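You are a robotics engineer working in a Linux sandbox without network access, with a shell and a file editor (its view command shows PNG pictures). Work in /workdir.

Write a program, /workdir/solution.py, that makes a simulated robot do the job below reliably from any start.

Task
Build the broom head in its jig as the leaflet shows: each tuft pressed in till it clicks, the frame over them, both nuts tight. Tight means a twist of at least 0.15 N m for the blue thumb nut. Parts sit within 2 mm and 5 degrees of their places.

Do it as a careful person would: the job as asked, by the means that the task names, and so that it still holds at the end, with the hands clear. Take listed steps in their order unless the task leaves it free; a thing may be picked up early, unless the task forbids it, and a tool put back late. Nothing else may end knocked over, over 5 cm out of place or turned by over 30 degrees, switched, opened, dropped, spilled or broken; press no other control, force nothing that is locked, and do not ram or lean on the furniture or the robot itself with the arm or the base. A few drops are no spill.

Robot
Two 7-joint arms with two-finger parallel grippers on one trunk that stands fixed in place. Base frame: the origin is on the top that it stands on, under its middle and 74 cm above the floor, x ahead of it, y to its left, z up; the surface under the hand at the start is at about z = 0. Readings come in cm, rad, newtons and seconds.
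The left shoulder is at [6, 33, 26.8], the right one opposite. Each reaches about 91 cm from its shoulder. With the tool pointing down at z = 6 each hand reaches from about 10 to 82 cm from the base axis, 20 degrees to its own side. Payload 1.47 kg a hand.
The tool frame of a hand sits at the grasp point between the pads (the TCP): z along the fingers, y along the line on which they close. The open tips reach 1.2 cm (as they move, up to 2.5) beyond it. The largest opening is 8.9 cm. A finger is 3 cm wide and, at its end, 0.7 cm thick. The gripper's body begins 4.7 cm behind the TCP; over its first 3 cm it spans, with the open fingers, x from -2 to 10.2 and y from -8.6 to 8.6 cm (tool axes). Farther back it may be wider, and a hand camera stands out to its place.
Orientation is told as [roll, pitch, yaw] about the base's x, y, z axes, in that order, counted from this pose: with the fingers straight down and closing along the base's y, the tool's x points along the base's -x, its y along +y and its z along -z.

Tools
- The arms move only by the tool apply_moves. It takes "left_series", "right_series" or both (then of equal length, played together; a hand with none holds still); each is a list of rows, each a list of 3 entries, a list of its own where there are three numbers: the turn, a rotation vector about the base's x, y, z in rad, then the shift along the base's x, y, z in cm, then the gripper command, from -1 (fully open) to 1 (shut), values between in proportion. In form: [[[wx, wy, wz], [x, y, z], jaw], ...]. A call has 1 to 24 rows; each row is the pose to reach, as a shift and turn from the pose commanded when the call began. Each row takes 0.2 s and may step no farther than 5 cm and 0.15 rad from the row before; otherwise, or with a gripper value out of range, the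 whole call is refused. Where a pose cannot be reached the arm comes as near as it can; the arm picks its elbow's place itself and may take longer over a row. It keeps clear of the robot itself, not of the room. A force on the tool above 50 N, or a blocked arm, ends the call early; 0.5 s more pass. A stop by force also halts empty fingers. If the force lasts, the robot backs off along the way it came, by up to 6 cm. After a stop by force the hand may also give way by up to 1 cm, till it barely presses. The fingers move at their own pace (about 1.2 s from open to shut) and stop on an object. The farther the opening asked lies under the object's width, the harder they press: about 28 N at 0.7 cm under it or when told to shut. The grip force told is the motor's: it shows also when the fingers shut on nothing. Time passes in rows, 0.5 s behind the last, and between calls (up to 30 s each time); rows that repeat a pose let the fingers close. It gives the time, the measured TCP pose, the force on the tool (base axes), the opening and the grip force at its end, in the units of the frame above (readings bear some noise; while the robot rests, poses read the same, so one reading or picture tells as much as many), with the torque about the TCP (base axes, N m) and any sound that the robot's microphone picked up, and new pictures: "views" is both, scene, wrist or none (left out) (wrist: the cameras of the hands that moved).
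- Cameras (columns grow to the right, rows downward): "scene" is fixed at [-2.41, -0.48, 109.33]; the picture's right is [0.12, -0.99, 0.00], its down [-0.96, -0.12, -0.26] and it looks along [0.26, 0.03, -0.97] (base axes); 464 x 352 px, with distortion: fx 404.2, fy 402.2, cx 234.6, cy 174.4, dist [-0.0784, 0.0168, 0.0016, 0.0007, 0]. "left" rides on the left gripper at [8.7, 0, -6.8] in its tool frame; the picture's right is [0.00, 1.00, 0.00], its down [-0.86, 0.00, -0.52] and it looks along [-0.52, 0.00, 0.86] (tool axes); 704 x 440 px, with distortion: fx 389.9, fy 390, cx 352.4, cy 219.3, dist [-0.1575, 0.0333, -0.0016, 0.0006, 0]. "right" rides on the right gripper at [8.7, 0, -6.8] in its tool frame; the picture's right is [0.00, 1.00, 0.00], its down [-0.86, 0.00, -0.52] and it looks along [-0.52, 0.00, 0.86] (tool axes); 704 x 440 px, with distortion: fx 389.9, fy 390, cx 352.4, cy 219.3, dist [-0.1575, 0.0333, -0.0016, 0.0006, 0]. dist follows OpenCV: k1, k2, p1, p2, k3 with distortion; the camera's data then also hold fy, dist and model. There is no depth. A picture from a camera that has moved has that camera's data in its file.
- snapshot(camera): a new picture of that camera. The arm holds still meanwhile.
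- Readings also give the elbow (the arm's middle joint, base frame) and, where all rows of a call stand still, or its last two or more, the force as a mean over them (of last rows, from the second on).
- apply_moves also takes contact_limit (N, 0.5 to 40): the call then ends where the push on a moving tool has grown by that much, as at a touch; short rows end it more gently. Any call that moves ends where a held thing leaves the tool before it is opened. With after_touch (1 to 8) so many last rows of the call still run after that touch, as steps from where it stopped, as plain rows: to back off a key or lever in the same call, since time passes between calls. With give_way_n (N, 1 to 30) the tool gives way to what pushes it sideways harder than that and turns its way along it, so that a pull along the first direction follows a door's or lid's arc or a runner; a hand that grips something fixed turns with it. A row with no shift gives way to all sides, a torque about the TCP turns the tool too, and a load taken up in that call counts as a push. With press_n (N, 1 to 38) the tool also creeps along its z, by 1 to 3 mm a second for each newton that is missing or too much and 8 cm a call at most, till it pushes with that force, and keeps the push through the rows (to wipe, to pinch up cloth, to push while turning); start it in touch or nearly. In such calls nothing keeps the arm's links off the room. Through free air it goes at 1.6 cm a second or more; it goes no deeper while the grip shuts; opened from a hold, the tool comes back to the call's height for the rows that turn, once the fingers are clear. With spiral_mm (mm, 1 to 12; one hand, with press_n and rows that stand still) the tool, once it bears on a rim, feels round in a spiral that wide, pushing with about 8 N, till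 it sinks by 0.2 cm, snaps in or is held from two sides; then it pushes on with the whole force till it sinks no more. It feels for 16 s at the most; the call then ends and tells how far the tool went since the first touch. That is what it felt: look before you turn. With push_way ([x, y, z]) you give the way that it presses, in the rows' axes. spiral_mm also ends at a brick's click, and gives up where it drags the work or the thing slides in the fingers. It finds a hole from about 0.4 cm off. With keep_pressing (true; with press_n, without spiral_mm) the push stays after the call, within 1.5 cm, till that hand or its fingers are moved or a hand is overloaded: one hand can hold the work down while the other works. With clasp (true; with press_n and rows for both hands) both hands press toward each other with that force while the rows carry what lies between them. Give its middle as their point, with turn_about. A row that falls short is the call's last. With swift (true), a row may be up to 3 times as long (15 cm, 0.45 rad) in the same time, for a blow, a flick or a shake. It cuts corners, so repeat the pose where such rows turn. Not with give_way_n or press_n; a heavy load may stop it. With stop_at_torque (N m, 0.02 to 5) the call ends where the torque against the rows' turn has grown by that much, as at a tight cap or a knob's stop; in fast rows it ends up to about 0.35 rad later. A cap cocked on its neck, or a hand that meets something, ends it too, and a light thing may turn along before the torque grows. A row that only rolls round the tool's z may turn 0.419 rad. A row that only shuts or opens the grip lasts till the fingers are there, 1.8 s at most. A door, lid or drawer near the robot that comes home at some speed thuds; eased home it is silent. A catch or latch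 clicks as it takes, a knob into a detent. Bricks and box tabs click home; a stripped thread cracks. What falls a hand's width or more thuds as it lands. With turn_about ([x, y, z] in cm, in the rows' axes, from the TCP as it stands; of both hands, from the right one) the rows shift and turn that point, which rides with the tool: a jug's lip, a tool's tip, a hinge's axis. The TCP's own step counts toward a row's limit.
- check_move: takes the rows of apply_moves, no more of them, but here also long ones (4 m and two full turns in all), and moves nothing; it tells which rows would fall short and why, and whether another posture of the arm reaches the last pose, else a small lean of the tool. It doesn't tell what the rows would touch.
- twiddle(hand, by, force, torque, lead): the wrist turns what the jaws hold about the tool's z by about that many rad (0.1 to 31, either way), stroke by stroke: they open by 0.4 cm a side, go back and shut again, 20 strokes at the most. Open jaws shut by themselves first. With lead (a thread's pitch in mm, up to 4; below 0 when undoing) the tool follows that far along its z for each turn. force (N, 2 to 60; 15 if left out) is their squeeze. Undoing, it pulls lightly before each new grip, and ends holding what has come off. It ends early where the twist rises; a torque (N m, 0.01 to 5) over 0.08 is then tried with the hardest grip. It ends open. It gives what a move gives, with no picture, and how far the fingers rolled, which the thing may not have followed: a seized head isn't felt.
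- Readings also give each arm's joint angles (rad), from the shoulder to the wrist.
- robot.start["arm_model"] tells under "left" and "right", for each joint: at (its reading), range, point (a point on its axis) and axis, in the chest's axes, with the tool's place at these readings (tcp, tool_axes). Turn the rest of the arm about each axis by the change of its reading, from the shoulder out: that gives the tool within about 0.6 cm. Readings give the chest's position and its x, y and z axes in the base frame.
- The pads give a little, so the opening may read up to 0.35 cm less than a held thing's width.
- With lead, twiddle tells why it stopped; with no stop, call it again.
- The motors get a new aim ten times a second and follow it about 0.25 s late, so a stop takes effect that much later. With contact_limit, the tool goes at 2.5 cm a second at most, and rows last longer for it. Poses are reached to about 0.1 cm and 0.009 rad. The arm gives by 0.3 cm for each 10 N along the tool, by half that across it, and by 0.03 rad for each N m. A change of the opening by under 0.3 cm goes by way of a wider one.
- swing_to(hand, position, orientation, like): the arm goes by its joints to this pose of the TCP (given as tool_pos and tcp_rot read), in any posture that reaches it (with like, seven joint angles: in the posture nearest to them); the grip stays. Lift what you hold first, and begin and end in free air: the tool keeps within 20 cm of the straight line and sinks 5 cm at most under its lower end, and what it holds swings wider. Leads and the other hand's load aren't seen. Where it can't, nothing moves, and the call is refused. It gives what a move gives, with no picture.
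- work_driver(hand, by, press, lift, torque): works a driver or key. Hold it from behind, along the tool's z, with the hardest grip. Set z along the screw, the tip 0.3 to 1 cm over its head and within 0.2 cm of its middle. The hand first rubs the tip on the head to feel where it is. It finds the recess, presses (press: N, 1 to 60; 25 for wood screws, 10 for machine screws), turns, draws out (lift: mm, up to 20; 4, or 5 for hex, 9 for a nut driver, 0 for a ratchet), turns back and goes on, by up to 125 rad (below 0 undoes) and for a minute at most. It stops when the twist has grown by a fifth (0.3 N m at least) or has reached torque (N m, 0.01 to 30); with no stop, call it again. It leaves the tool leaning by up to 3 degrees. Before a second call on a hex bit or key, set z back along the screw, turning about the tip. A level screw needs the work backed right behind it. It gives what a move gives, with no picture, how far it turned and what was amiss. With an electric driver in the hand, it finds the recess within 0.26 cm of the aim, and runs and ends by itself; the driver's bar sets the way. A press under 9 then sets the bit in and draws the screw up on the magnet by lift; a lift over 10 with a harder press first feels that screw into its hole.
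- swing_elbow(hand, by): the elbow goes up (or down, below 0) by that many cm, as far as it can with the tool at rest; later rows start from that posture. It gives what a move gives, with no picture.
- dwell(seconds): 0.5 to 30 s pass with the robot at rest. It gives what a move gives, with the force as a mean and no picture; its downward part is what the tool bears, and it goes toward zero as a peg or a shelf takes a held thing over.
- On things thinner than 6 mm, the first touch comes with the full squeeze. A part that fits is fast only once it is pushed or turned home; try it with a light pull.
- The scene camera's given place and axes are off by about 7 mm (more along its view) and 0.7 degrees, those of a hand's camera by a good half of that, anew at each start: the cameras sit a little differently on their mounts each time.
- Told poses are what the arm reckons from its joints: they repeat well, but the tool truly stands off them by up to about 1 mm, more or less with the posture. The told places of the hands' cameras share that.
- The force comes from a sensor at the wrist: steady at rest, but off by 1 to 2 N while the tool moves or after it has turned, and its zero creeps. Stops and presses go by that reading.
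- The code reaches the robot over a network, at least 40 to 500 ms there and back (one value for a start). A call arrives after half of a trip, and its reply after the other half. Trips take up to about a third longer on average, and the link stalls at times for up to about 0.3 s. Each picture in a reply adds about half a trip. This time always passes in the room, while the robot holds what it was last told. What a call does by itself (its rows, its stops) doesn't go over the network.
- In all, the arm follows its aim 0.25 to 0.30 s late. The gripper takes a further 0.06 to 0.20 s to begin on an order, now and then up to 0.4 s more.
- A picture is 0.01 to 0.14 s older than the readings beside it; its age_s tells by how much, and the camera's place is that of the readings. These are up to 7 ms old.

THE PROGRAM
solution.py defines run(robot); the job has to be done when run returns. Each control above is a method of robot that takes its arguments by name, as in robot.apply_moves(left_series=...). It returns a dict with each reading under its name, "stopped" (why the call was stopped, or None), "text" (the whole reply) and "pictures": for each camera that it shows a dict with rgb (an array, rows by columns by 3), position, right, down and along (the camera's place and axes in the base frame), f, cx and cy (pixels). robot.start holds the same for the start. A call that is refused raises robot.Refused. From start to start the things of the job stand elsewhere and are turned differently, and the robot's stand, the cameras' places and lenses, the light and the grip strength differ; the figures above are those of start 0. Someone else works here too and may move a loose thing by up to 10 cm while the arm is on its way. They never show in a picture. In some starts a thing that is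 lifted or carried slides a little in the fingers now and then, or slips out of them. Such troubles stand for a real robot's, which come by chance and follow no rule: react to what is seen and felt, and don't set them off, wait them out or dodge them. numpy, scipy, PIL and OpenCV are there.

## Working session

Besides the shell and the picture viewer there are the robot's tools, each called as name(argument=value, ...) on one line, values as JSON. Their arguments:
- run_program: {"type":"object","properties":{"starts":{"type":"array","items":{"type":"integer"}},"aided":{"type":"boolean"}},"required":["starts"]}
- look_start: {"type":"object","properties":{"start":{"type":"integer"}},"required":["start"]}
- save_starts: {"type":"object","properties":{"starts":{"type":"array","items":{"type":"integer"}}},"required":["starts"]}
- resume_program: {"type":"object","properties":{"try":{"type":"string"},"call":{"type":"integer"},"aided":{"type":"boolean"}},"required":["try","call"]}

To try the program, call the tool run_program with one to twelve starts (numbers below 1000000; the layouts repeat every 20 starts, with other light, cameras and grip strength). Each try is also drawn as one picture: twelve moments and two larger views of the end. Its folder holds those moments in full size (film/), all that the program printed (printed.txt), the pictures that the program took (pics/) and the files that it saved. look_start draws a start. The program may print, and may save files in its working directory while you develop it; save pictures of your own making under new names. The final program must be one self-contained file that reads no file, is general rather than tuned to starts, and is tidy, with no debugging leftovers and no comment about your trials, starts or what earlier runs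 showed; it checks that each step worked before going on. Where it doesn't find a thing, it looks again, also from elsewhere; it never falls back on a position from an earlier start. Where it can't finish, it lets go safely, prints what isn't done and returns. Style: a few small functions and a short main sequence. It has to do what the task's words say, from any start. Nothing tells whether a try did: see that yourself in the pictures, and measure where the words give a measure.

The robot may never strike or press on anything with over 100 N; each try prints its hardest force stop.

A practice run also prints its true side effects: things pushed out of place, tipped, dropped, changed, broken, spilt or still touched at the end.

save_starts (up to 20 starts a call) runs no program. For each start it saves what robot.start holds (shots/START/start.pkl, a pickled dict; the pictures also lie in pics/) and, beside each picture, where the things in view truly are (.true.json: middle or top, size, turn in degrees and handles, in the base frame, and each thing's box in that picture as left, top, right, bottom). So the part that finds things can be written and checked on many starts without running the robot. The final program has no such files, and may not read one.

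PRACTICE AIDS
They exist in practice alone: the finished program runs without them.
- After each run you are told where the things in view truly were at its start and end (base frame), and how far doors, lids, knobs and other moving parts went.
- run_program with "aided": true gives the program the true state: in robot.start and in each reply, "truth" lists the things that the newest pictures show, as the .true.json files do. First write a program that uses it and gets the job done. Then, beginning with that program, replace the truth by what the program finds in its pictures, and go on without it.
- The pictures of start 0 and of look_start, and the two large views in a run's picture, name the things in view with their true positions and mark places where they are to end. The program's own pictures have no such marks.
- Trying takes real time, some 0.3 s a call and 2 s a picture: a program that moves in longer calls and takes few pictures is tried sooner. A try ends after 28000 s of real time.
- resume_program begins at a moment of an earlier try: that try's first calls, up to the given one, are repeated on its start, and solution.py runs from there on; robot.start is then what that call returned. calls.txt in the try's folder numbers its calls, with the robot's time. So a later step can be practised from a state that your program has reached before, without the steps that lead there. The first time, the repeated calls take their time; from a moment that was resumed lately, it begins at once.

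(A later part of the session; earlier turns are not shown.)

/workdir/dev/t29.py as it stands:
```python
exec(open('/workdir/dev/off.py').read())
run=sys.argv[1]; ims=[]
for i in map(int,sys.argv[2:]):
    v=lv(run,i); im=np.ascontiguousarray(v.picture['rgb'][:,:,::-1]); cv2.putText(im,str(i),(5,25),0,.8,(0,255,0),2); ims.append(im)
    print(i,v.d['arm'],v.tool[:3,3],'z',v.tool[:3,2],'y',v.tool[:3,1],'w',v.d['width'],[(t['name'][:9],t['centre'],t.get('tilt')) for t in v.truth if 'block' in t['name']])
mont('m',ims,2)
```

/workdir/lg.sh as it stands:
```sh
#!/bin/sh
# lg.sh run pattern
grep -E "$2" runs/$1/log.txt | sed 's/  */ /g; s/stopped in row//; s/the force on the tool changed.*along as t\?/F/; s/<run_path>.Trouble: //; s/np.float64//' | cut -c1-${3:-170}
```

View /workdir/v/m.png

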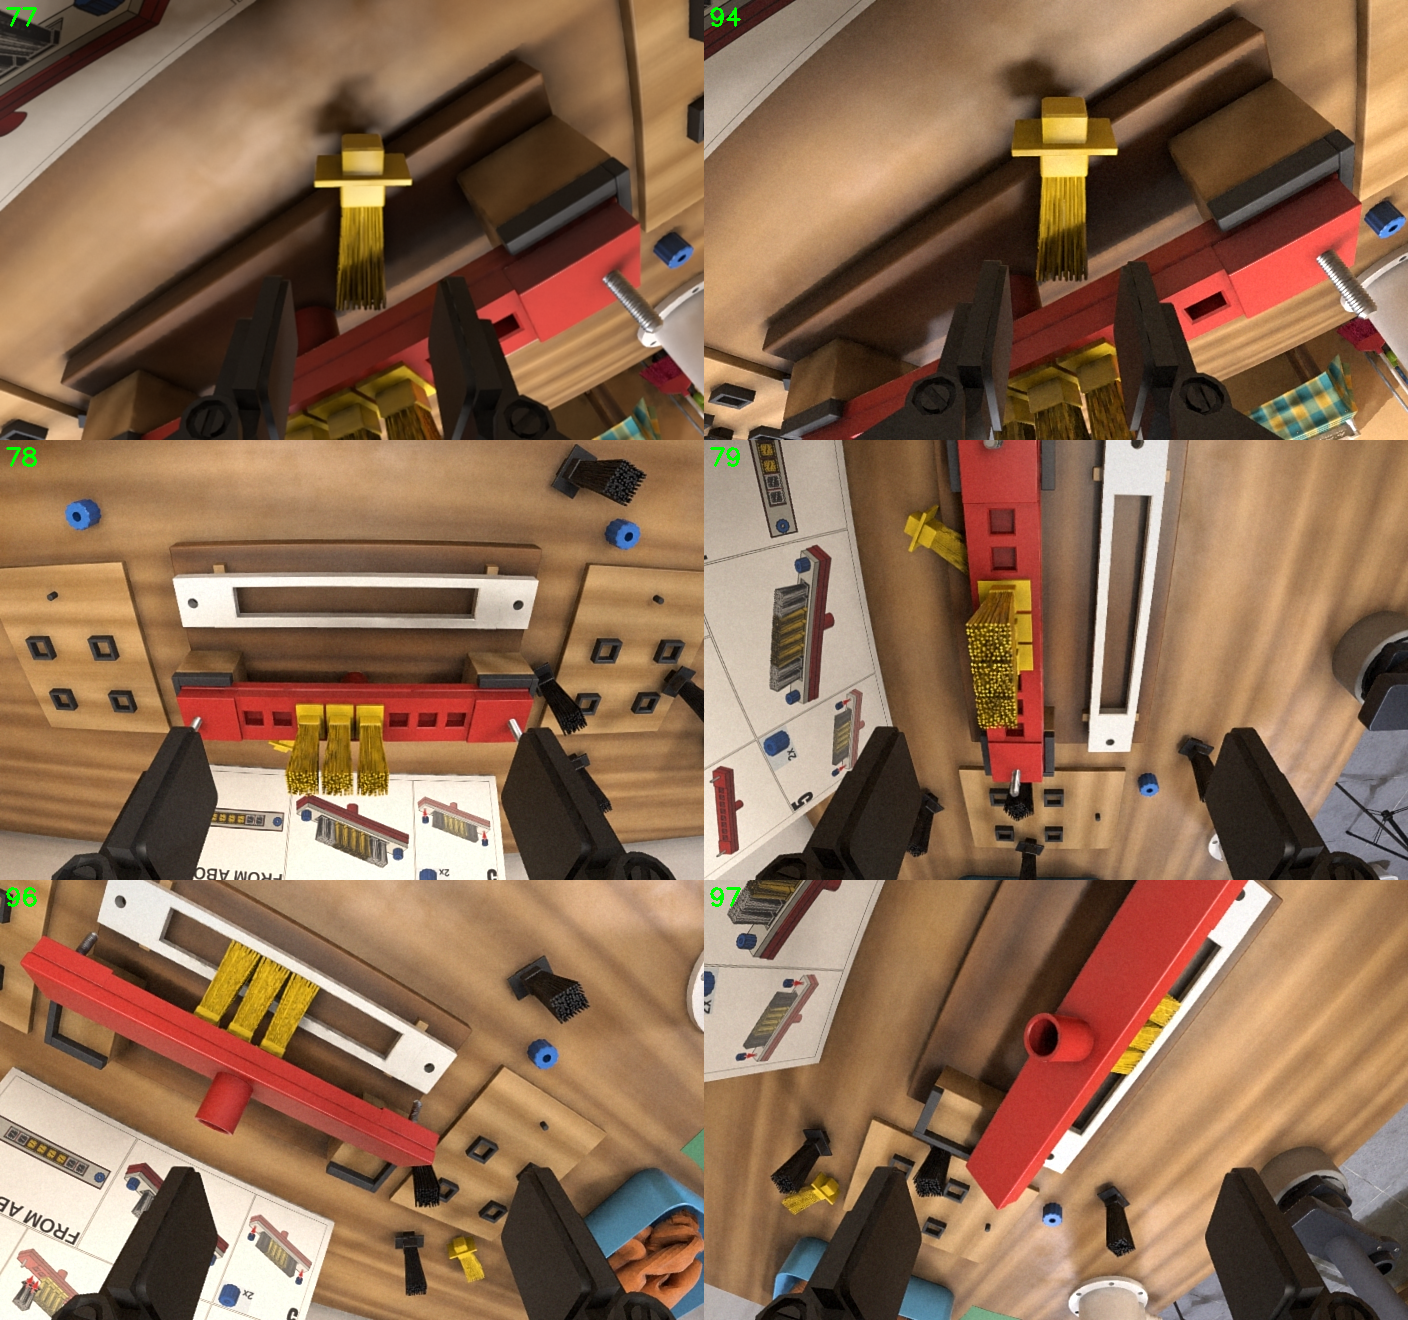

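```bash
cd /workdir; for s in 93 82; do echo "=== $s"; awk '/MOUNT 2 /{f=1} f' runs/016_start$s/log.txt | grep -v "tuft \[\|frame \[\|stroke\| head \|SURVEY" | sed 's/  */ /g; s/stopped in row//; s/the force on the tool changed.*along as t\?/F/; s/<run_path>.Trouble: //' | cut -c1-150 | head -60; done
```

```text
=== 93
 339 598 MOUNT 2 thumb nut [ 0. -14.2 10.5]
 339 598 take left thumb nut [41.54 10.02 1.18] tilt 90 tool 7 effort 6.7 room 1.8
 352 629 taken v45 [0.68] w 2.45 err [ 0.11 0.11 -0.01] tilt 90/90 dyaw 1
 352 629 set_down [50.36 25.17 1.47]
 357 637 hold v46 0.59 0.59 0 d [-0.11 0.1 -0.07] [-0. -0.1 -0. ] err [ 0.13 -0.08 -0.02] tilt 149/30 dyaw -38
 361 645 . l None  16 (left hand): F [49.73, 24.39, 2.99] [-0.1, 0.1, 0.7]
 361 645 touch (3.5, 3) z 3.45>1.44 xy [0. 0.01] F [-0.1 0.1 0.7] err [ 0.11 -0.11 -0.06] tilt 149/30 dyaw -38
 426 735 * thumb nut [49.94 24.62 1. ] err [-0.26 -0.68 -0.5 ] tilt 149/0 dyaw 8
 426 735 take left thumb nut [49.94 24.62 1. ] tilt 0 tool 0 effort 2.8 room 1.8
 439 786 taken v62 [0.87] w 2.59 err [ 0.15 0.07 -0.01] tilt 180/0 dyaw 4
 447 797 hold v63 0.41 0.41 0 d [-0.06 0.11 -0.03] [-0. -0.2 -0. ] err [-0.04 0.05 0.03] tilt 180/0 dyaw 3
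 451 807 . l None  24 (left hand): F [34.46, -24.29, 12.27] [1.2, 0.3, 0.6]
 451 807 touch (2.5, 4) z 12.53>10.54 xy [ 0.01 -0.07] F [1.2 0.3 0.6] err [-0.04 -0.03 0.04] tilt 180/0 dyaw 3
 504 904 TROUBLE v63 [0.85] it slid down the stud and its thread does not take, so it has to be turned over ['mount', 'screw']
 504 904 set_down [50.42 25.18 0.94]
 507 910 . l thud  9 (left hand): the held thing left the tool; the commanded pose is now the measured one [50.41, 25.14, 10.74] [0.6, -0.7, -0.4]
 576 1009 * thumb nut [39.91 33.31 1. ] err [0.11 0.01 0. ] tilt 0/0 dyaw -12
 576 1009 take left thumb nut [39.91 33.31 1. ] tilt 0 tool 0 effort 3.1 room 1.8
 585 1054 . l None  5 (left hand): Fh [39.99, 33.25, 5.49] [0.3, 0.2, -0.1]
 585 1054 TROUBLE v80 [0.78] the left hand was  5 (left hand): Fhe tool got ['mount', 'fetch', 'take', 'slide']
 650 1144 * thumb nut [39.89 33.3 1. ] err [0.09 0. 0. ] tilt 0/0 dyaw -22
 650 1144 take left thumb nut [39.89 33.3 1. ] tilt 0 tool 0 effort 4.1 room 1.8
 659 1192 . l None  7 (left hand): Fh [39.98, 33.27, 4.87] [0.5, -0.2, 1.0]
 659 1192 TROUBLE v96 [0.81] the left hand was  7 (left hand): Fhe tool got ['mount', 'fetch', 'take', 'slide']
 728 1287 * thumb nut [39.87 33.33 1. ] err [ 0.07 0.03 -0. ] tilt 0/0 dyaw -16
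 728 1287 take left thumb nut [39.87 33.33 1. ] tilt 0 tool 15 effort 5.4 room 1.8
 737 1335 . l None  9 (left hand): Fh [39.9, 32.48, 4.29] [-0.3, 0.1, 0.8]
 737 1335 TROUBLE v113 [0.82] the left hand was  9 (left hand): Fhe tool got ['mount', 'fetch', 'take', 'slide']
 802 1424 * thumb nut [39.95 33.3 1. ] err [0.15 0. 0. ] tilt 0/0 dyaw -9
 802 1424 take left thumb nut [39.95 33.3 1. ] tilt 0 tool 15 effort 6.5 room 1.8
 815 1474 taken v129 [0.85] w 2.48 err [ 0.03 -0.07 0.08] tilt 0/0 dyaw -9
 815 1474 set_down [50.37 31. 1. ]
 820 1482 hold v130 0.39 0.47 0 d [-0.06 0.1 -0.01] [-0. -0.1 -0. ] err [-0. -0.1 0.14] tilt 0/0 dyaw -10
 824 1490 . l None  16 (left hand): F [50.74, 30.54, 3.09] [0.0, 0.0, 0.2]
 824 1490 touch (3.5, 3) z 3.07>1.09 xy [ 0.01 -0.08] F [0. 0. 0.2] err [-0.04 -0.09 0.09] tilt 0/0 dyaw -10
 893 1590 * thumb nut [50.5 31.09 1. ] err [ 0.1 -0.01 -0. ] tilt 0/0 dyaw 43
 893 1590 take left thumb nut [50.5 31.09 1. ] tilt 0 tool 0 effort 2.6 room 1.8
 906 1640 taken v147 [0.88] w 2.45 err [0.06 0.04 0.02] tilt 0/0 dyaw -43
 914 1651 hold v148 0.51 0.51 0 d [-0.03 0.1 -0.02] [-0. -0. 0.] err [-0.02 0.04 0.02] tilt 0/0 dyaw -43
 918 1659 . l None  16 (left hand): F [34.48, -24.28, 13.07] [0.0, 0.2, 0.7]
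 918 1659 touch (2.5, 4) z 12.42>11.34 xy [ 0.08 -0.03] F [0. 0.2 0.7] err [-0.02 0.07 0.04] tilt 0/0 dyaw -43
1022 1850 . l None  3 (left hand): the torque grew by the amount asked; the commanded pose is now the measured one [34.34, -24.22, 12.28] [0.0, -0.3, 
1043 1878 at_seat [0.11 0.01 0.05] 0.83 err [-0.01 -0.07 0.05] tilt 0/0 dyaw 37
1043 1878 -> True err [-0.12 -0.07 0. ] tilt 0/0 dyaw -13 tw [0.01, 0.01]
=== 82
 387 678 MOUNT 2 thumb nut [ 0. -14.2 10.5]
 387 678 take left thumb nut [21.66 25.26 1. ] tilt 180 tool 30 effort 8.2 room 1.8
 400 708 taken v50 [0.83] w 2.6 err [ 0.17 0.14 -0.01] tilt 0/180 dyaw -13
 400 708 set_down [52.79 21.41 1.46]
 405 719 hold v51 0.2 0.33 1 d [0.41 0. 0. ] [0. 0. 0.] err [ 0.2 0.25 -0.15] tilt 67/113 dyaw -6
 409 727 . l None  16 (left hand): F [53.56, 22.67, 3.28] [-0.2, 0.3, 0.5]
 409 727 touch (3.5, 3) z 3.43>1.42 xy [ 0.02 -0.02] F [-0.2 0.3 0.5] err [ 0.19 0.25 -0.18] tilt 68/113 dyaw -6
 478 826 * thumb nut [53.41 21.51 1.16] err [ 0.21 0.01 -0.04] tilt 90/90 dyaw -1
 478 826 take left thumb nut [53.41 21.51 1.16] tilt 90 tool 0 effort 4.1 room 1.8
 491 868 taken v68 [0.64] w 2.4 err [ 0.19 0.05 -0.08] tilt 90/90 dyaw -0
 491 868 set_down [52.84 18.46 1.47]
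 496 876 hold v69 0.45 0.45 0 d [ 0.09 -0.02 0.05] [ 0. 0.3 -0. ] err [-0.07 -0.11 -0.18] tilt 150/30 dyaw -1
 500 884 . l None  17 (left hand): F [53.59, 19.67, 2.55] [-0.1, -0.2, 0.6]
 500 884 touch (3.5, 3) z 3.53>1.27 xy [ 0.05 -0.03] F [-0.1 -0.2 0.6] err [ 0.02 -0.15 -0.23] tilt 150/30 dyaw -1
 565 977 * thumb nut [53.46 19.16 1. ] err [ 0.16 -0.04 -0. ] tilt 180/0 dyaw 24
 565 977 take left thumb nut [53.46 19.16 1. ] tilt 0 tool 0 effort 3.1 room 1.8
 578 1016 taken v85 [0.83] w 2.6 err [ 0.15 -0.02 0.03] tilt 180/0 dyaw 24
 586 1028 hold v86 0.36 0.36 0 d [-0.02 0.04 0. ] [ 0. -0. -0.] err [ 0.01 -0.12 0.03] tilt 179/0 dyaw 23
 590 1035 . l None  8 (left hand): Fh [39.7, -19.2, 13.85] [-0.1, 0.4, 0.7]
 590 1035 touch (2.5, 4) z 12.40>12.10 xy [ 0.04 -0.02] F [-0.1 0.4 0.7] err [-0.05 -0.09 -0. ] tilt 179/0 dyaw 23
 596 1041 hold v87 0.39 0.39 0 d [-0.01 0.03 0.01] [ 0. -0. -0.] err [-0.03 -0.09 0.02] tilt 179/0 dyaw 23
 600 1048 . l None  9 (left hand): Fh [39.69, -19.23, 13.85] [0.1, 0.2, 0.9]
 600 1048 touch (2.5, 4) z 12.53>12.09 xy [ 0. -0.06] F [0.1 0.2 0.9] err [-0.08 -0.09 -0.01] tilt 180/0 dyaw 23
 606 1054 hold v88 0.37 0.37 0 d [-0.01 -0.03 -0. ] [ 0. -0. -0.] err [-0.01 -0.05 -0.01] tilt 180/0 dyaw 23
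 610 1061 . l None  9 (left hand): Fh [39.75, -19.15, 13.85] [-0.2, 0.3, 0.7]
 610 1061 touch (2.5, 4) z 12.56>12.09 xy [ 0.03 -0.02] F [-0.2 0.3 0.7] err [ 0.01 -0.12 -0.01] tilt 180/0 dyaw 24
 616 1067 hold v89 0.37 0.37 0 d [0.01 0.01 0.01] [ 0. 0. -0.] err [-0.04 -0.08 0.01] tilt 180/0 dyaw 24
 620 1074 . l None  9 (left hand): Fh [39.58, -19.36, 13.72] [-0.6, 1.0, 0.6]
 620 1074 touch (2.5, 4) z 12.45>11.95 xy [-0.04 0.03] F [-0.6 1. 0.6] err [-0.07 -0.12 -0.05] tilt 180/0 dyaw 24
 626 1080 hold v90 0.36 0.38 0 d [-0.01 -0.01 0. ] [ 0. -0. -0.] err [-0.05 -0.07 -0.07] tilt 180/0 dyaw 24
 630 1087 . l None  9 (left hand): Fh [39.82, -19.22, 13.85] [-0.2, 0.3, 1.0]
 630 1087 touch (2.5, 4) z 12.49>12.08 xy [0.04 0.03] F [-0.2 0.3 1. ] err [-0.02 -0.08 -0.02] tilt 180/0 dyaw 24
 636 1093 hold v91 0.37 0.37 0 d [-0. 0. 0.] [ 0. 0. -0.] err [-0.03 -0.06 -0.02] tilt 180/0 dyaw 24
 640 1104 . l None  24 (left hand): F [39.56, -19.34, 12.28] [-0.1, 0.3, 0.5]
 640 1104 touch (2.5, 4) z 12.60>10.50 xy [-0.04 -0.01] F [-0.1 0.3 0.5] err [ 0.01 -0.1 0. ] tilt 180/0 dyaw 24
 689 1197 TROUBLE v91 [0.82] it slid down the stud and its thread does not take, so it has to be turned over ['mount', 'screw']
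 689 1197 set_down [52.84 24.35 0.94]
 694 1206 hold v92 0.52 0.6 0 d [0.07 0.03 0.08] [-0. -0. -0.] err [ 0.15 0.01 -0.08] tilt 180/180 dyaw 37
 698 1214 . l None  17 (left hand): F [52.82, 24.36, 2.8] [0.0, 0.1, 0.7]
 698 1214 touch (3.5, 3) z 2.90>0.92 xy [-0.01 0. ] F [0. 0.1 0.7] err [ 0.21 -0.04 -0.08] tilt 180/180 dyaw 37
 767 1312 * thumb nut [52.88 24.4 1. ] err [ 0.18 -0. 0. ] tilt 180/180 dyaw 35
 767 1312 take left thumb nut [52.88 24.4 1. ] tilt 180 tool 8 effort 5.4 room 1.8
 780 1355 taken v109 [0.88] w 2.6 err [ 0.06 -0.02 0.08] tilt 180/180 dyaw 35
 780 1355 set_down [52.83 18.45 1.46]
 785 1365 hold v110 0.34 0.35 0 d [ 0.1 -0.04 0.08] [0. 0.3 0. ] err [-0.02 -0.16 -0.01] tilt 113/113 dyaw -18
 789 1373 . l None  15 (left hand): F [53.67, 19.96, 3.06] [-0.1, 0.3, 0.6]
 789 1373 touch (3.5, 3) z 3.46>1.59 xy [0.03 0.02] F [-0.1 0.3 0.6] err [-0.04 -0.1 -0.01] tilt 113/113 dyaw -17
 858 1470 * thumb nut [53.82 19.27 1.16] err [ 0.22 -0.03 -0.04] tilt 90/108 dyaw 4
 858 1470 take left thumb nut [53.82 19.27 1.16] tilt 108 tool 15 effort 5.3 room 1.8
 871 1508 taken v127 [0.37] w 2.0 err [ 0.14 -0.12 -0.06] tilt 90/108 dyaw -1
 871 1508 set_down [52.83 18.46 1.47]
 878 1523 hold v128 0.06 0.13 0 d [0. 0. 0.] [ 0. -0. 0.] err [ 0.01 -0.13 -0.19] tilt 90/30 dyaw -0
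 882 1532 . l None  19 (left hand): F [53.62, 19.82, 2.56] [0.0, -0.1, 0.8]
 882 1532 touch (3.5, 3) z 3.53>1.14 xy [-0.04 -0. ] F [ 0. -0.1 0.8] err [-0.09 -0.09 -0.16] tilt 90/30 dyaw 0
 951 1628 * thumb nut [53.16 18.7 1.16] err [ 0.16 -0. -0.04] tilt 90/90 dyaw 1
 951 1628 take left thumb nut [53.16 18.7 1.16] tilt 90 tool 0 effort 4.2 room 1.8
 964 1669 taken v145 [0.64] w 2.4 err [ 0.16 -0.1 -0.04] tilt 90/90 dyaw 0
 964 1669 set_down [52.83 18.44 1.47]
 971 1684 hold v146 0.48 0.5 0 d [ 0.1 -0.02 0.07] [ 0. 0.3 -0. ] err [ 0.01 -0.13 -0.05] tilt 149/30 dyaw -41
 975 1692 . l None  17 (left hand): F [53.56, 19.69, 2.66] [-0.1, -0.1, 1.3]
```

```bash
cd /workdir; grep -E "^ +(426|576|650|728|802) " runs/016_start93/log.txt | grep "black\|SURVEY" | sed 's/  */ /g' | cut -c1-130; python3 dev/t29.py 016_start93 80 96 113 129
```

```text
 426 735 SURVEY v47-61 block [ 34.45 -10.02] err [-0.05 -0.02 -6.7 ] tilt 0/0 dyaw -0 loose 9 mounted 2
 426 735 * black tuft [31.99 13.68 5.2 ] err [ 0.09 -0.02 0. ] tilt 0/0 dyaw 2
 426 735 * black tuft [40.79 29.06 5.2 ] err [ 0.19 -0.04 -0. ] tilt 0/0 dyaw 1
 426 735 * black tuft [47.71 17. 1.12] err [ 0.21 -0.1 -0.08] tilt 90/90 dyaw -0
 426 735 * black tuft [33.8 34.11 2.72] err [0.2 0.01 0.02] tilt 74/73 dyaw 39
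 576 1009 SURVEY v64-79 block [ 34.37 -10.07] loose 8 mounted 2
 576 1009 * black tuft [32.02 13.73 5.2 ] err [ 0.12 0.03 -0. ] tilt 0/0 dyaw 2
 576 1009 * black tuft [47.74 17.06 1.08] err [ 0.24 -0.04 -0.12] tilt 90/91 dyaw -0
 576 1009 * black tuft [33.36 34.3 2.46] err [ 0.06 0.1 -0.14] tilt 75/75 dyaw 39
 650 1144 SURVEY v81-95 block [ 34.36 -10.08] err [-0.04 -0.08 -6.7 ] tilt 0/0 dyaw -0 loose 8 mounted 2
 650 1144 * black tuft [31.99 13.71 5.2 ] err [0.09 0.01 0. ] tilt 0/0 dyaw 1
 650 1144 * black tuft [47.7 17.03 1.11] err [ 0.2 -0.07 -0.09] tilt 90/90 dyaw -0
 650 1144 * black tuft [32.62 34.54 1.27] err [ 0.12 0.04 -0.13] tilt 94/92 dyaw 0
 728 1287 SURVEY v97-112 block [ 34.36 -10.07] err [-0.04 -0.07 -6.7 ] tilt 0/0 dyaw -0 loose 8 mounted 2
 728 1287 * black tuft [31.99 13.7 5.2 ] err [ 0.09 -0. 0. ] tilt 0/0 dyaw 1
 728 1287 * black tuft [47.71 17.03 1.11] err [ 0.21 -0.07 -0.09] tilt 90/90 dyaw -0
 728 1287 * black tuft [32.54 34.6 1.31] err [ 0.14 0.1 -0.09] tilt 94/94 dyaw 0
 802 1424 SURVEY v114-128 block [ 34.37 -10.06] err [-0.03 -0.06 -6.7 ] tilt 0/0 dyaw -0 loose 8 mounted 2
 802 1424 * black tuft [31.98 13.68 5.2 ] err [ 0.08 -0.02 0. ] tilt 0/0 dyaw 1
 802 1424 * black tuft [47.72 17. 1.12] err [ 0.22 -0.1 -0.08] tilt 90/90 dyaw -0
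 802 1424 * black tuft [32.61 34.52 1.31] err [ 0.21 0.02 -0.09] tilt 94/93 dyaw 1
80 left [39.96 33.26  8.74] z [-0. -0. -1.] y [-0.99  0.15  0.  ] w 4.25 []
96 left [39.9  33.22  8.8 ] z [ 0.01 -0.   -1.  ] y [1.   0.06 0.01] w 4.25 [('red broom', [34.4, -10.0, 6.7], 0)]
113 left [39.96 31.24  8.84] z [-0.01  0.26 -0.97] y [1.   0.04 0.  ] w 4.25 [('red broom', [34.4, -10.0, 6.7], 0)]
129 left [40.22 31.28  8.86] z [-0.04  0.25 -0.97] y [-0.99 -0.16  0.  ] w 4.25 []
```

View /workdir/v/m.png

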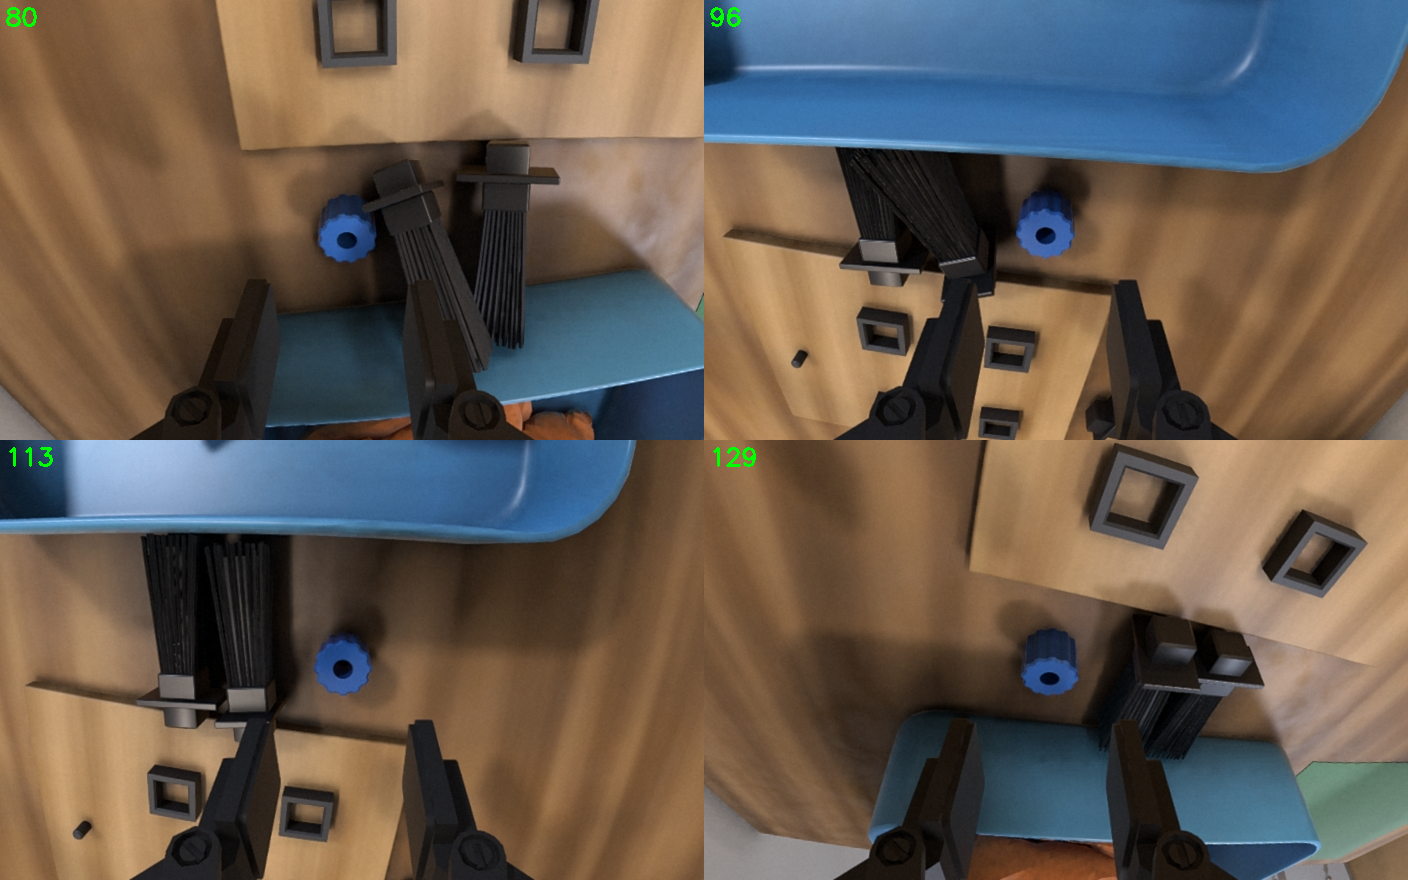

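```bash
cd /workdir; cat > tr.sh <<'E'
#!/bin/sh
# tr.sh run from to [exclude]
awk -v a=$2 -v b=$3 '$1>=a && $1<=b' runs/$1/log.txt | grep -vE "stroke| head |the force on the tool changed by as|frame \[${4:+|$4}" | sed 's/  */ /g; s/stopped in row//; s/<run_path>.Trouble: //; s/the commanded pose is now the measured one//' | cut -c1-${5:-160}
E
chmod +x tr.sh; ./lg.sh 016_start97 "TROUBLE|MOUNT" 200; ./lg.sh 016_start87 "TROUBLE" 200;  ./lg.sh 016_start92 "TROUBLE" 200
```

```text
 76 84 MOUNT 0 yellow tuft [ 0. -1.3 11.2]
 170 249 MOUNT 1 yellow tuft [ 0. 1.3 11.2]
 197 290 MOUNT 2 yellow tuft [ 0. -3.9 11.2]
 234 343 MOUNT 3 yellow tuft [ 0. 3.9 11.2]
 350 525 MOUNT 4 black tuft [ 0. -6.5 11.2]
 447 639 MOUNT 5 black tuft [ 0. -9.1 11.2]
 484 688 MOUNT 6 black tuft [ 0. 6.5 11.2]
 511 726 MOUNT 7 black tuft [ 0. 9.1 11.2]
 523 744 TROUBLE v74 [0.77] the fingers missed it ['mount', 'fetch', 'take']
 691 997 TROUBLE v108 [] the left arm refused a move: it found no way there; nothing moved ['mount', 'fetch', 'take', 'bring', 'travel', 'swing', 'swing', 'swing', 'order']
 766 1112 TROUBLE v124 [] the left arm refused a move: it found no way there; nothing moved ['mount', 'fetch', 'take', 'bring', 'travel', 'swing', 'swing', 'swing', 'order']
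 843 1232 TROUBLE v140 [0.65] the left hand was  6 (left hand): the held thing left the tool; the commanded pose is now the measured one ['mount', 'fetch', 'set_down', 'bring', 'travel', 'slide']
1121 1634 MOUNT 8 clamp frame [0. 0. 8.9]
1231 1785 MOUNT 9 thumb nut [ 0. 14.2 10.5]
1431 2071 MOUNT 10 thumb nut [ 0. -14.2 10.5]
1446 2098 TROUBLE v227 [0.82] the right hand did not get there. stopped (right hand): the held thing left the tool; the commanded pose is now the measured one ['mount', 'screw', 'feel_in', 'bring', 't
1599 2322 TROUBLE v245 [0.85] it slid down the stud and its thread does not take, so it has to be turned over ['mount', 'screw']
1759 2550 TROUBLE v264 [0.85] it slid down the stud and its thread does not take, so it has to be turned over ['mount', 'screw']
 609 843 TROUBLE v92 [0.85] the fingers missed it ['mount', 'fetch', 'take']
 530 861 TROUBLE v81 [0.0] it is no longer where it was ['mount', 'fetch', 'take']
 689 1119 TROUBLE v100 [0.89] it slid down the stud and its thread does not take, so it has to be turned over ['mount', 'screw']
```

```bash
cd /workdir; ./tr.sh 016_start97 511 1121 "thumb nut \[" 135; echo; ./tr.sh 016_start97 1431 2200 "SURVEY|hold|touch" 135; echo; ./tr.sh 016_start87 595 720 "SURVEY|hold|touch";echo; ./tr.sh 016_start92 420 620 "hold"
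```

```text
 511 726 -> True err [ 0.03 -0. 0. ] tilt 0/0 dyaw 0 tw [-0.01, 0.0]
 511 726 MOUNT 7 black tuft [ 0. 9.1 11.2]
 511 726 take left black tuft [23.54 33.95 1.55] tilt 95 tool 53 effort 9.4 room 1.8
 523 744 TROUBLE v74 [0.77] the fingers missed it ['mount', 'fetch', 'take']
 592 832 SURVEY v75-90 block [39.56 14.97] loose 4 mounted 7
 592 832 * black tuft [23.51 33.93 1.52] err [ 0.01 -0.07 -0.08] tilt 95/96 dyaw -18
 592 832 take left black tuft [23.51 33.93 1.52] tilt 96 tool 38 effort 7.8 room 1.8
 605 878 taken v91 [0.77] w 2.31 err [-0.07 -0.06 -0.07] tilt 95/96 dyaw -14
 605 878 set_down [46.89 56.04 1.73]
 610 885 hold v92 0.48 0.53 1 d [0.03 0.01 0.03] [-0. 0.2 0. ] err [ 0.16 -0.06 -0.05] tilt 96/96 dyaw -18
 614 892 touch (3.5, 3) z 3.60>1.59 xy [-0.01 0.01] F [-0.2 0.3 0.4] err [ 0.19 -0.03 -0.11] tilt 96/96 dyaw -18
 683 968 SURVEY v93-108 block [39.55 14.97] err [ 0.05 -0.03 -6.7 ] tilt 0/0 dyaw -0 loose 4 mounted 7
 683 968 * black tuft [46.86 56.17 1.62] err [0.06 0.07 0.02] tilt 95/96 dyaw -6
 683 968 take left black tuft [46.86 56.17 1.62] tilt 96 tool 38 effort 9.3 room 0.9
 691 997 TROUBLE v108 [] the left arm refused a move: it found no way there; nothing moved ['mount', 'fetch', 'take', 'bring', 'travel'
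 758 1072 SURVEY v109-124 block [39.59 14.97] loose 4 mounted 7
 758 1072 * black tuft [46.86 56.16 1.57] err [ 0.06 0.06 -0.03] tilt 95/95 dyaw 5
 758 1072 take left black tuft [46.86 56.16 1.57] tilt 95 tool 38 effort 10.3 room 0.9
 766 1112 TROUBLE v124 [] the left arm refused a move: it found no way there; nothing moved ['mount', 'fetch', 'take', 'bring', 'travel
 829 1184 SURVEY v125-139 block [39.56 14.97] err [ 0.06 -0.03 -6.7 ] tilt 0/0 dyaw -0 loose 4 mounted 7
 829 1184 * black tuft [46.88 56.16 1.6 ] err [0.08 0.06 0. ] tilt 95/96 dyaw -11
 829 1184 take left black tuft [46.88 56.16 1.6 ] tilt 96 tool 1 effort 5.4 room 1.8
 842 1230 taken v140 [0.65] w 2.31 err [0.22 0.02 0.08] tilt 95/96 dyaw -14
 842 1230 set_down [46.89 56.03 1.72]
 843 1232 . l None  6 (left hand): the held thing left the tool;  [50.26, 56.3, 23.65] [0.2, 0.2, 1.8]
 843 1232 TROUBLE v140 [0.65] the left hand was  6 (left hand): the held thing left the tool;  ['mount', 'fetch', 'set_down', 'bring', 
 911 1317 SURVEY v141-156 block [39.56 14.97] loose 4 mounted 7
 911 1317 * black tuft [47.27 56.45 1.6 ] err [ 0.07 0.05 -0. ] tilt 95/96 dyaw 1
 911 1317 take left black tuft [47.27 56.45 1.6 ] tilt 96 tool 0 effort 5.7 room 0.9
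 924 1363 taken v157 [0.54] w 2.29 err [ 0.06 -0.03 -0.02] tilt 95/96 dyaw -0
 924 1363 set_down [46.89 56.04 1.56]
 929 1369 hold v158 0.22 0.22 1 d [0. 0. 0.] [-0. 0. 0.] err [ 0.01 0.01 -0.09] tilt 96/96 dyaw -0
 933 1376 touch (3.5, 3) z 3.44>1.57 xy [ 0.05 -0.01] F [-0.2 -0.1 0.1] err [ 0.06 0.02 -0.03] tilt 96/96 dyaw -0
1002 1455 SURVEY v159-174 block [39.54 14.97] err [ 0.04 -0.03 -6.7 ] tilt 0/0 dyaw -0 loose 4 mounted 7
1002 1455 * black tuft [46.91 56.05 1.59] err [ 0.11 0.05 -0.01] tilt 95/96 dyaw -12
1002 1455 take left black tuft [46.91 56.05 1.59] tilt 96 tool 38 effort 9.9 room 1.8
1015 1486 taken v175 [0.6] w 2.35 err [0.15 0.07 0.01] tilt 95/96 dyaw -10
1015 1486 set_down [49.77 56.03 4.3 ]
1020 1495 hold v176 0.41 0.58 2 d [-0.25 0.14 0.23] [-0. -0.2 0.1] err [ 0.07 -0.23 0.22] tilt 4/0 dyaw -0
1024 1502 touch (3.5, 3) z 6.25>4.54 xy [ 0.14 -0.04] F [-0.1 -0.5 0.2] err [ 0.07 -0.2 0.24] tilt 4/0 dyaw -0
1093 1580 SURVEY v177-192 block [39.58 14.97] loose 4 mounted 7
1093 1580 * black tuft [49.67 55.93 4.3 ] err [0.07 0.03 0. ] tilt 0/0 dyaw 1
1093 1580 take left black tuft [49.67 55.93 4.3 ] tilt 0 tool 0 effort 1.7 room 1.8
1106 1612 taken v193 [0.88] w 2.44 err [ 0.09 0.06 -0.01] tilt 0/0 dyaw 0
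1114 1621 hold v194 0.77 0.77 1 d [-0. -0.02 -0.01] [ 0. -0. 0.] err [ 0.05 -0. 0.02] tilt 1/0 dyaw 0
1118 1629 touch (1.9, 7) z 12.59>11.22 xy [-0.09 -0.09] F [-0.4 0.1 0.9] err [-0.03 -0.02 0.02] tilt 1/0 dyaw -0
1119 1631 touch (np.float64(1.0177831683968517), 10) z 11.22>11.23 xy [ 0.01 -0.01] F [-0.6 0. 0.7] err [-0.02 -0.02 0.03] tilt 1/0 dya
1121 1634 -> True err [ 0.08 -0.03 0. ] tilt 0/0 dyaw -0 tw [0.0, 0.01]

1431 2071 at_seat [-0.01 0.03 -0.02] 0.85 err [ 0.02 -0.02 -0.02] tilt 0/0 dyaw -13
1431 2071 -> True err [ 0.03 -0.05 0. ] tilt 0/0 dyaw 9 tw [0.0, 0.0]
1431 2071 MOUNT 10 thumb nut [ 0. -14.2 10.5]
1431 2071 take right thumb nut [ 41.59 -30.17 1. ] tilt 0 tool 0 effort 2.2 room 1.8
1444 2094 taken v227 [0.82] w 2.55 err [-0. 0.04 -0.02] tilt 0/0 dyaw -39
1446 2098 . r thud stopped (right hand): the held thing left the tool;  [39.47, 0.63, 27.05] [-0.5, 0.3, 0.3]
1446 2098 TROUBLE v227 [0.82] the right hand did not get there. stopped (right hand): the held thing left the tool;  ['mount', 'screw',
1515 2185 * thumb nut [ 46.98 -27.63 1. ] err [ 0.08 -0.03 0. ] tilt 180/0 dyaw 6
1515 2185 take right thumb nut [ 46.98 -27.63 1. ] tilt 0 tool 0 effort 2.4 room 1.8
1526 2211 taken v244 [0.88] w 2.6 err [-0.02 -0.05 -0.02] tilt 180/0 dyaw 5
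1599 2322 TROUBLE v245 [0.85] it slid down the stud and its thread does not take, so it has to be turned over ['mount', 'screw']
1599 2322 set_down [ 46.85 -29.1 0.94]
1603 2329 . r None  1 (right hand): the held thing left the tool;  [46.86, -29.09, 5.68] [0.0, 0.0, 0.1]
1675 2412 * thumb nut [ 47.91 -28.96 1. ] err [0.11 0.04 0. ] tilt 180/0 dyaw 10
1675 2412 take right thumb nut [ 47.91 -28.96 1. ] tilt 0 tool 0 effort 2.4 room 1.8
1686 2438 taken v263 [0.82] w 2.53 err [-0.01 0.02 -0.01] tilt 180/0 dyaw 10
1759 2550 TROUBLE v264 [0.85] it slid down the stud and its thread does not take, so it has to be turned over ['mount', 'screw']
1759 2550 set_down [ 46.87 -29.1 0.94]
1839 2645 * thumb nut [ 46.84 -29.1 1. ] err [ 0.04 -0. 0. ] tilt 180/180 dyaw 45
1839 2645 take right thumb nut [ 46.84 -29.1 1. ] tilt 180 tool 8 effort 4.5 room 1.8
1850 2678 taken v282 [0.84] w 2.55 err [-0.03 -0.02 -0.06] tilt 180/180 dyaw 44
1850 2678 set_down [ 46.86 -29.09 1.46]
1926 2770 * thumb nut [ 46.06 -29.41 1.15] err [ 0.06 -0.01 -0.05] tilt 90/95 dyaw -7
1926 2770 take right thumb nut [ 46.06 -29.41 1.15] tilt 95 tool 8 effort 4.5 room 1.8
1937 2798 taken v299 [0.62] w 2.4 err [ 0.13 0.05 -0.07] tilt 90/96 dyaw -0
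1937 2798 set_down [ 46.86 -29.1 1.47]
2017 2902 * thumb nut [ 46.41 -29.45 1. ] err [ 0.11 -0.05 -0. ] tilt 0/0 dyaw -9
2017 2902 take right thumb nut [ 46.41 -29.45 1. ] tilt 0 tool 0 effort 2.3 room 1.8
2028 2926 taken v317 [0.84] w 2.55 err [ 0.03 0.03 -0.04] tilt 0/1 dyaw -9
2156 3122 . r None  7 (right hand): the torque grew by the amount asked;  [39.5, 0.73, 12.21] [-0.6, -0.1, 0.6]
2161 3128 . r None  2 (right hand): the torque grew by the amount asked;  [39.52, 0.7, 12.36] [0.6, -0.5, 0.0]
2181 3154 at_seat [0.19 0.13 0.15] 0.72 err [0.19 0.06 0.15] tilt 0/0 dyaw 44
2181 3154 -> True err [ 0.01 -0.07 0. ] tilt 0/0 dyaw 22 tw [0.01, 0.0]

 598 826 at_seat [-0.08 -0.16 -0.02] 0.87 err [-0.04 -0.01 -0.02] tilt 0/0 dyaw 0
 598 826 -> True err [0.05 0.15 0. ] tilt 0/0 dyaw -0 tw [0.0, 0.01]
 598 826 MOUNT 9 thumb nut [ 0. 14.2 10.5]
 598 826 take left thumb nut [35.13 -5.03 1. ] tilt 0 tool 0 effort 6.1 room 1.8
 609 843 TROUBLE v92 [0.85] the fingers missed it ['mount', 'fetch', 'take']
 678 914 * thumb nut [21.97 50.66 1. ] err [ 0.07 -0.14 0. ] tilt 0/0 dyaw 18
 678 914 * thumb nut [43. -3.72 1. ] err [ 0. -0.02 0. ] tilt 0/0 dyaw -15
 678 914 take left thumb nut [21.97 50.66 1. ] tilt 0 tool 8 effort 5.0 room 1.8
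 691 950 taken v109 [0.88] w 2.55 err [ 0.12 -0.06 -0.02] tilt 0/1 dyaw 19
 691 950 set_down [52.62 44.23 1. ]

 441 719 at_seat [-0.01 0.05 -0.02] 0.82 err [-0.04 -0. -0.02] tilt 0/0 dyaw -25
 441 719 -> True err [-0.03 -0.05 0. ] tilt 0/0 dyaw 38 tw [0.01, 0.08]
 441 719 MOUNT 2 thumb nut [ 0. -14.2 10.5]
 441 719 take left thumb nut [42.48 24.22 1.2 ] tilt 90 tool 15 effort 7.3 room 1.8
 451 737 taken v64 [0.72] w 2.4 err [-0.01 0. -0.02] tilt 90/90 dyaw 0
 451 737 set_down [18. -6.79 1.47]
 460 755 touch (3.5, 3) z 3.40>1.51 xy [ 0.04 -0.06] F [0.2 0.2 0.4] err [-0.04 -0.01 0.01] tilt 149/30 dyaw 41
 525 838 SURVEY v66-80 block [39.59 4.94] loose 9 mounted 2
 525 838 * yellow tuft [49.42 5.76 4.3 ] err [ 0.02 0.06 -0. ] tilt 0/0 dyaw 0
 525 838 * yellow tuft [ 48.06 -22.42 5.2 ] err [-0.04 -0.02 0. ] tilt 0/0 dyaw 1
 525 838 * yellow tuft [ 28.95 -33.48 5.2 ] err [-0.05 0.02 -0. ] tilt 0/0 dyaw -0
 525 838 * yellow tuft [ 37.85 -40.36 4.3 ] err [0.05 0.04 0. ] tilt 0/0 dyaw -0
 525 838 * black tuft [31.61 25.53 4.3 ] err [0.01 0.03 0. ] tilt 0/0 dyaw 1
 525 838 * black tuft [52.91 31.15 4.3 ] err [ 0.01 -0.05 0. ] tilt 0/0 dyaw 1
 525 838 * black tuft [27.4 42.02 5.2 ] err [-0. 0.02 0. ] tilt 0/0 dyaw 1
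 525 838 * black tuft [44.3 43.29 5.2 ] err [ 0. -0.01 0. ] tilt 0/0 dyaw 1
 525 838 * thumb nut [18.35 -6.34 1. ] err [-0.05 0.06 -0. ] tilt 180/0 dyaw -6
 525 838 take right thumb nut [18.35 -6.34 1. ] tilt 0 tool 0 effort 2.6 room 1.8
 530 861 TROUBLE v81 [0.0] it is no longer where it was ['mount', 'fetch', 'take']
 601 955 SURVEY v82-97 block [39.6 4.95] err [-0. -0.05 -6.7 ] tilt 0/0 dyaw -0 loose 9 mounted 2
 601 955 * yellow tuft [ 48.05 -22.41 5.2 ] err [-0.05 -0.01 0. ] tilt 0/0 dyaw 0
 601 955 * yellow tuft [49.42 5.76 4.3 ] err [0.02 0.06 0. ] tilt 0/0 dyaw -1
 601 955 * yellow tuft [ 28.95 -33.48 5.2 ] err [-0.05 0.02 0. ] tilt 0/0 dyaw -1
 601 955 * yellow tuft [ 37.85 -40.39 4.3 ] err [0.05 0.01 0. ] tilt 0/0 dyaw -1
 601 955 * black tuft [31.61 25.56 4.3 ] err [ 0.01 0.06 -0. ] tilt 0/0 dyaw 1
 601 955 * black tuft [52.93 31.19 4.3 ] err [ 0.03 -0.01 0. ] tilt 0/0 dyaw 0
 601 955 * black tuft [27.41 42.04 5.2 ] err [ 0.01 0.04 -0. ] tilt 0/0 dyaw 1
 601 955 * black tuft [44.32 43.34 5.2 ] err [0.02 0.04 0. ] tilt 0/0 dyaw -0
 601 955 * thumb nut [17.94 2.68 1. ] err [ 0.04 -0.02 0. ] tilt 180/0 dyaw -22
 601 955 take left thumb nut [17.94 2.68 1. ] tilt 0 tool 0 effort 2.3 room 1.8
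 614 994 taken v98 [0.67] w 2.59 err [0.02 0.03 0.06] tilt 180/0 dyaw -23
```

```bash
cd /workdir; sed -n '521,526p' runs/016_start97/calls.txt | cut -c1-330; echo; sed -n '428,433p' runs/016_start95/calls.txt | cut -c1-330; grep -h "missed" runs/015*/log.txt | cut -c1-100; python3 dev/t29.py 016_start97 74 91
```

```text
521 741.6 s apply_moves
522 742.4 s apply_moves
523 743.9 s apply_moves
524 745.3 s apply_moves
525 746.8 s apply_moves
526 748.6 s apply_moves

428 704.6 s apply_moves
429 705.6 s apply_moves
430 707.6 s apply_moves
431 709.0 s apply_moves
432 710.6 s apply_moves
433 712.4 s apply_moves
 811   1249 TROUBLE v129 [0.69] <run_path>.Trouble: the fingers missed it ['mount', 'fetch', 'take']
74 left [19.2  25.73  6.63] z [ 0.37  0.7  -0.61] y [ 0.89 -0.46 -0.  ] w 4.0 [('red broom', [39.5, 15.0, 6.7], 0)]
91 left [23.66 34.72  8.05] z [-0.27 -0.56 -0.79] y [-0.88  0.47 -0.03] w 4.05 [('red broom', [39.5, 15.0, 6.7], 0)]
```

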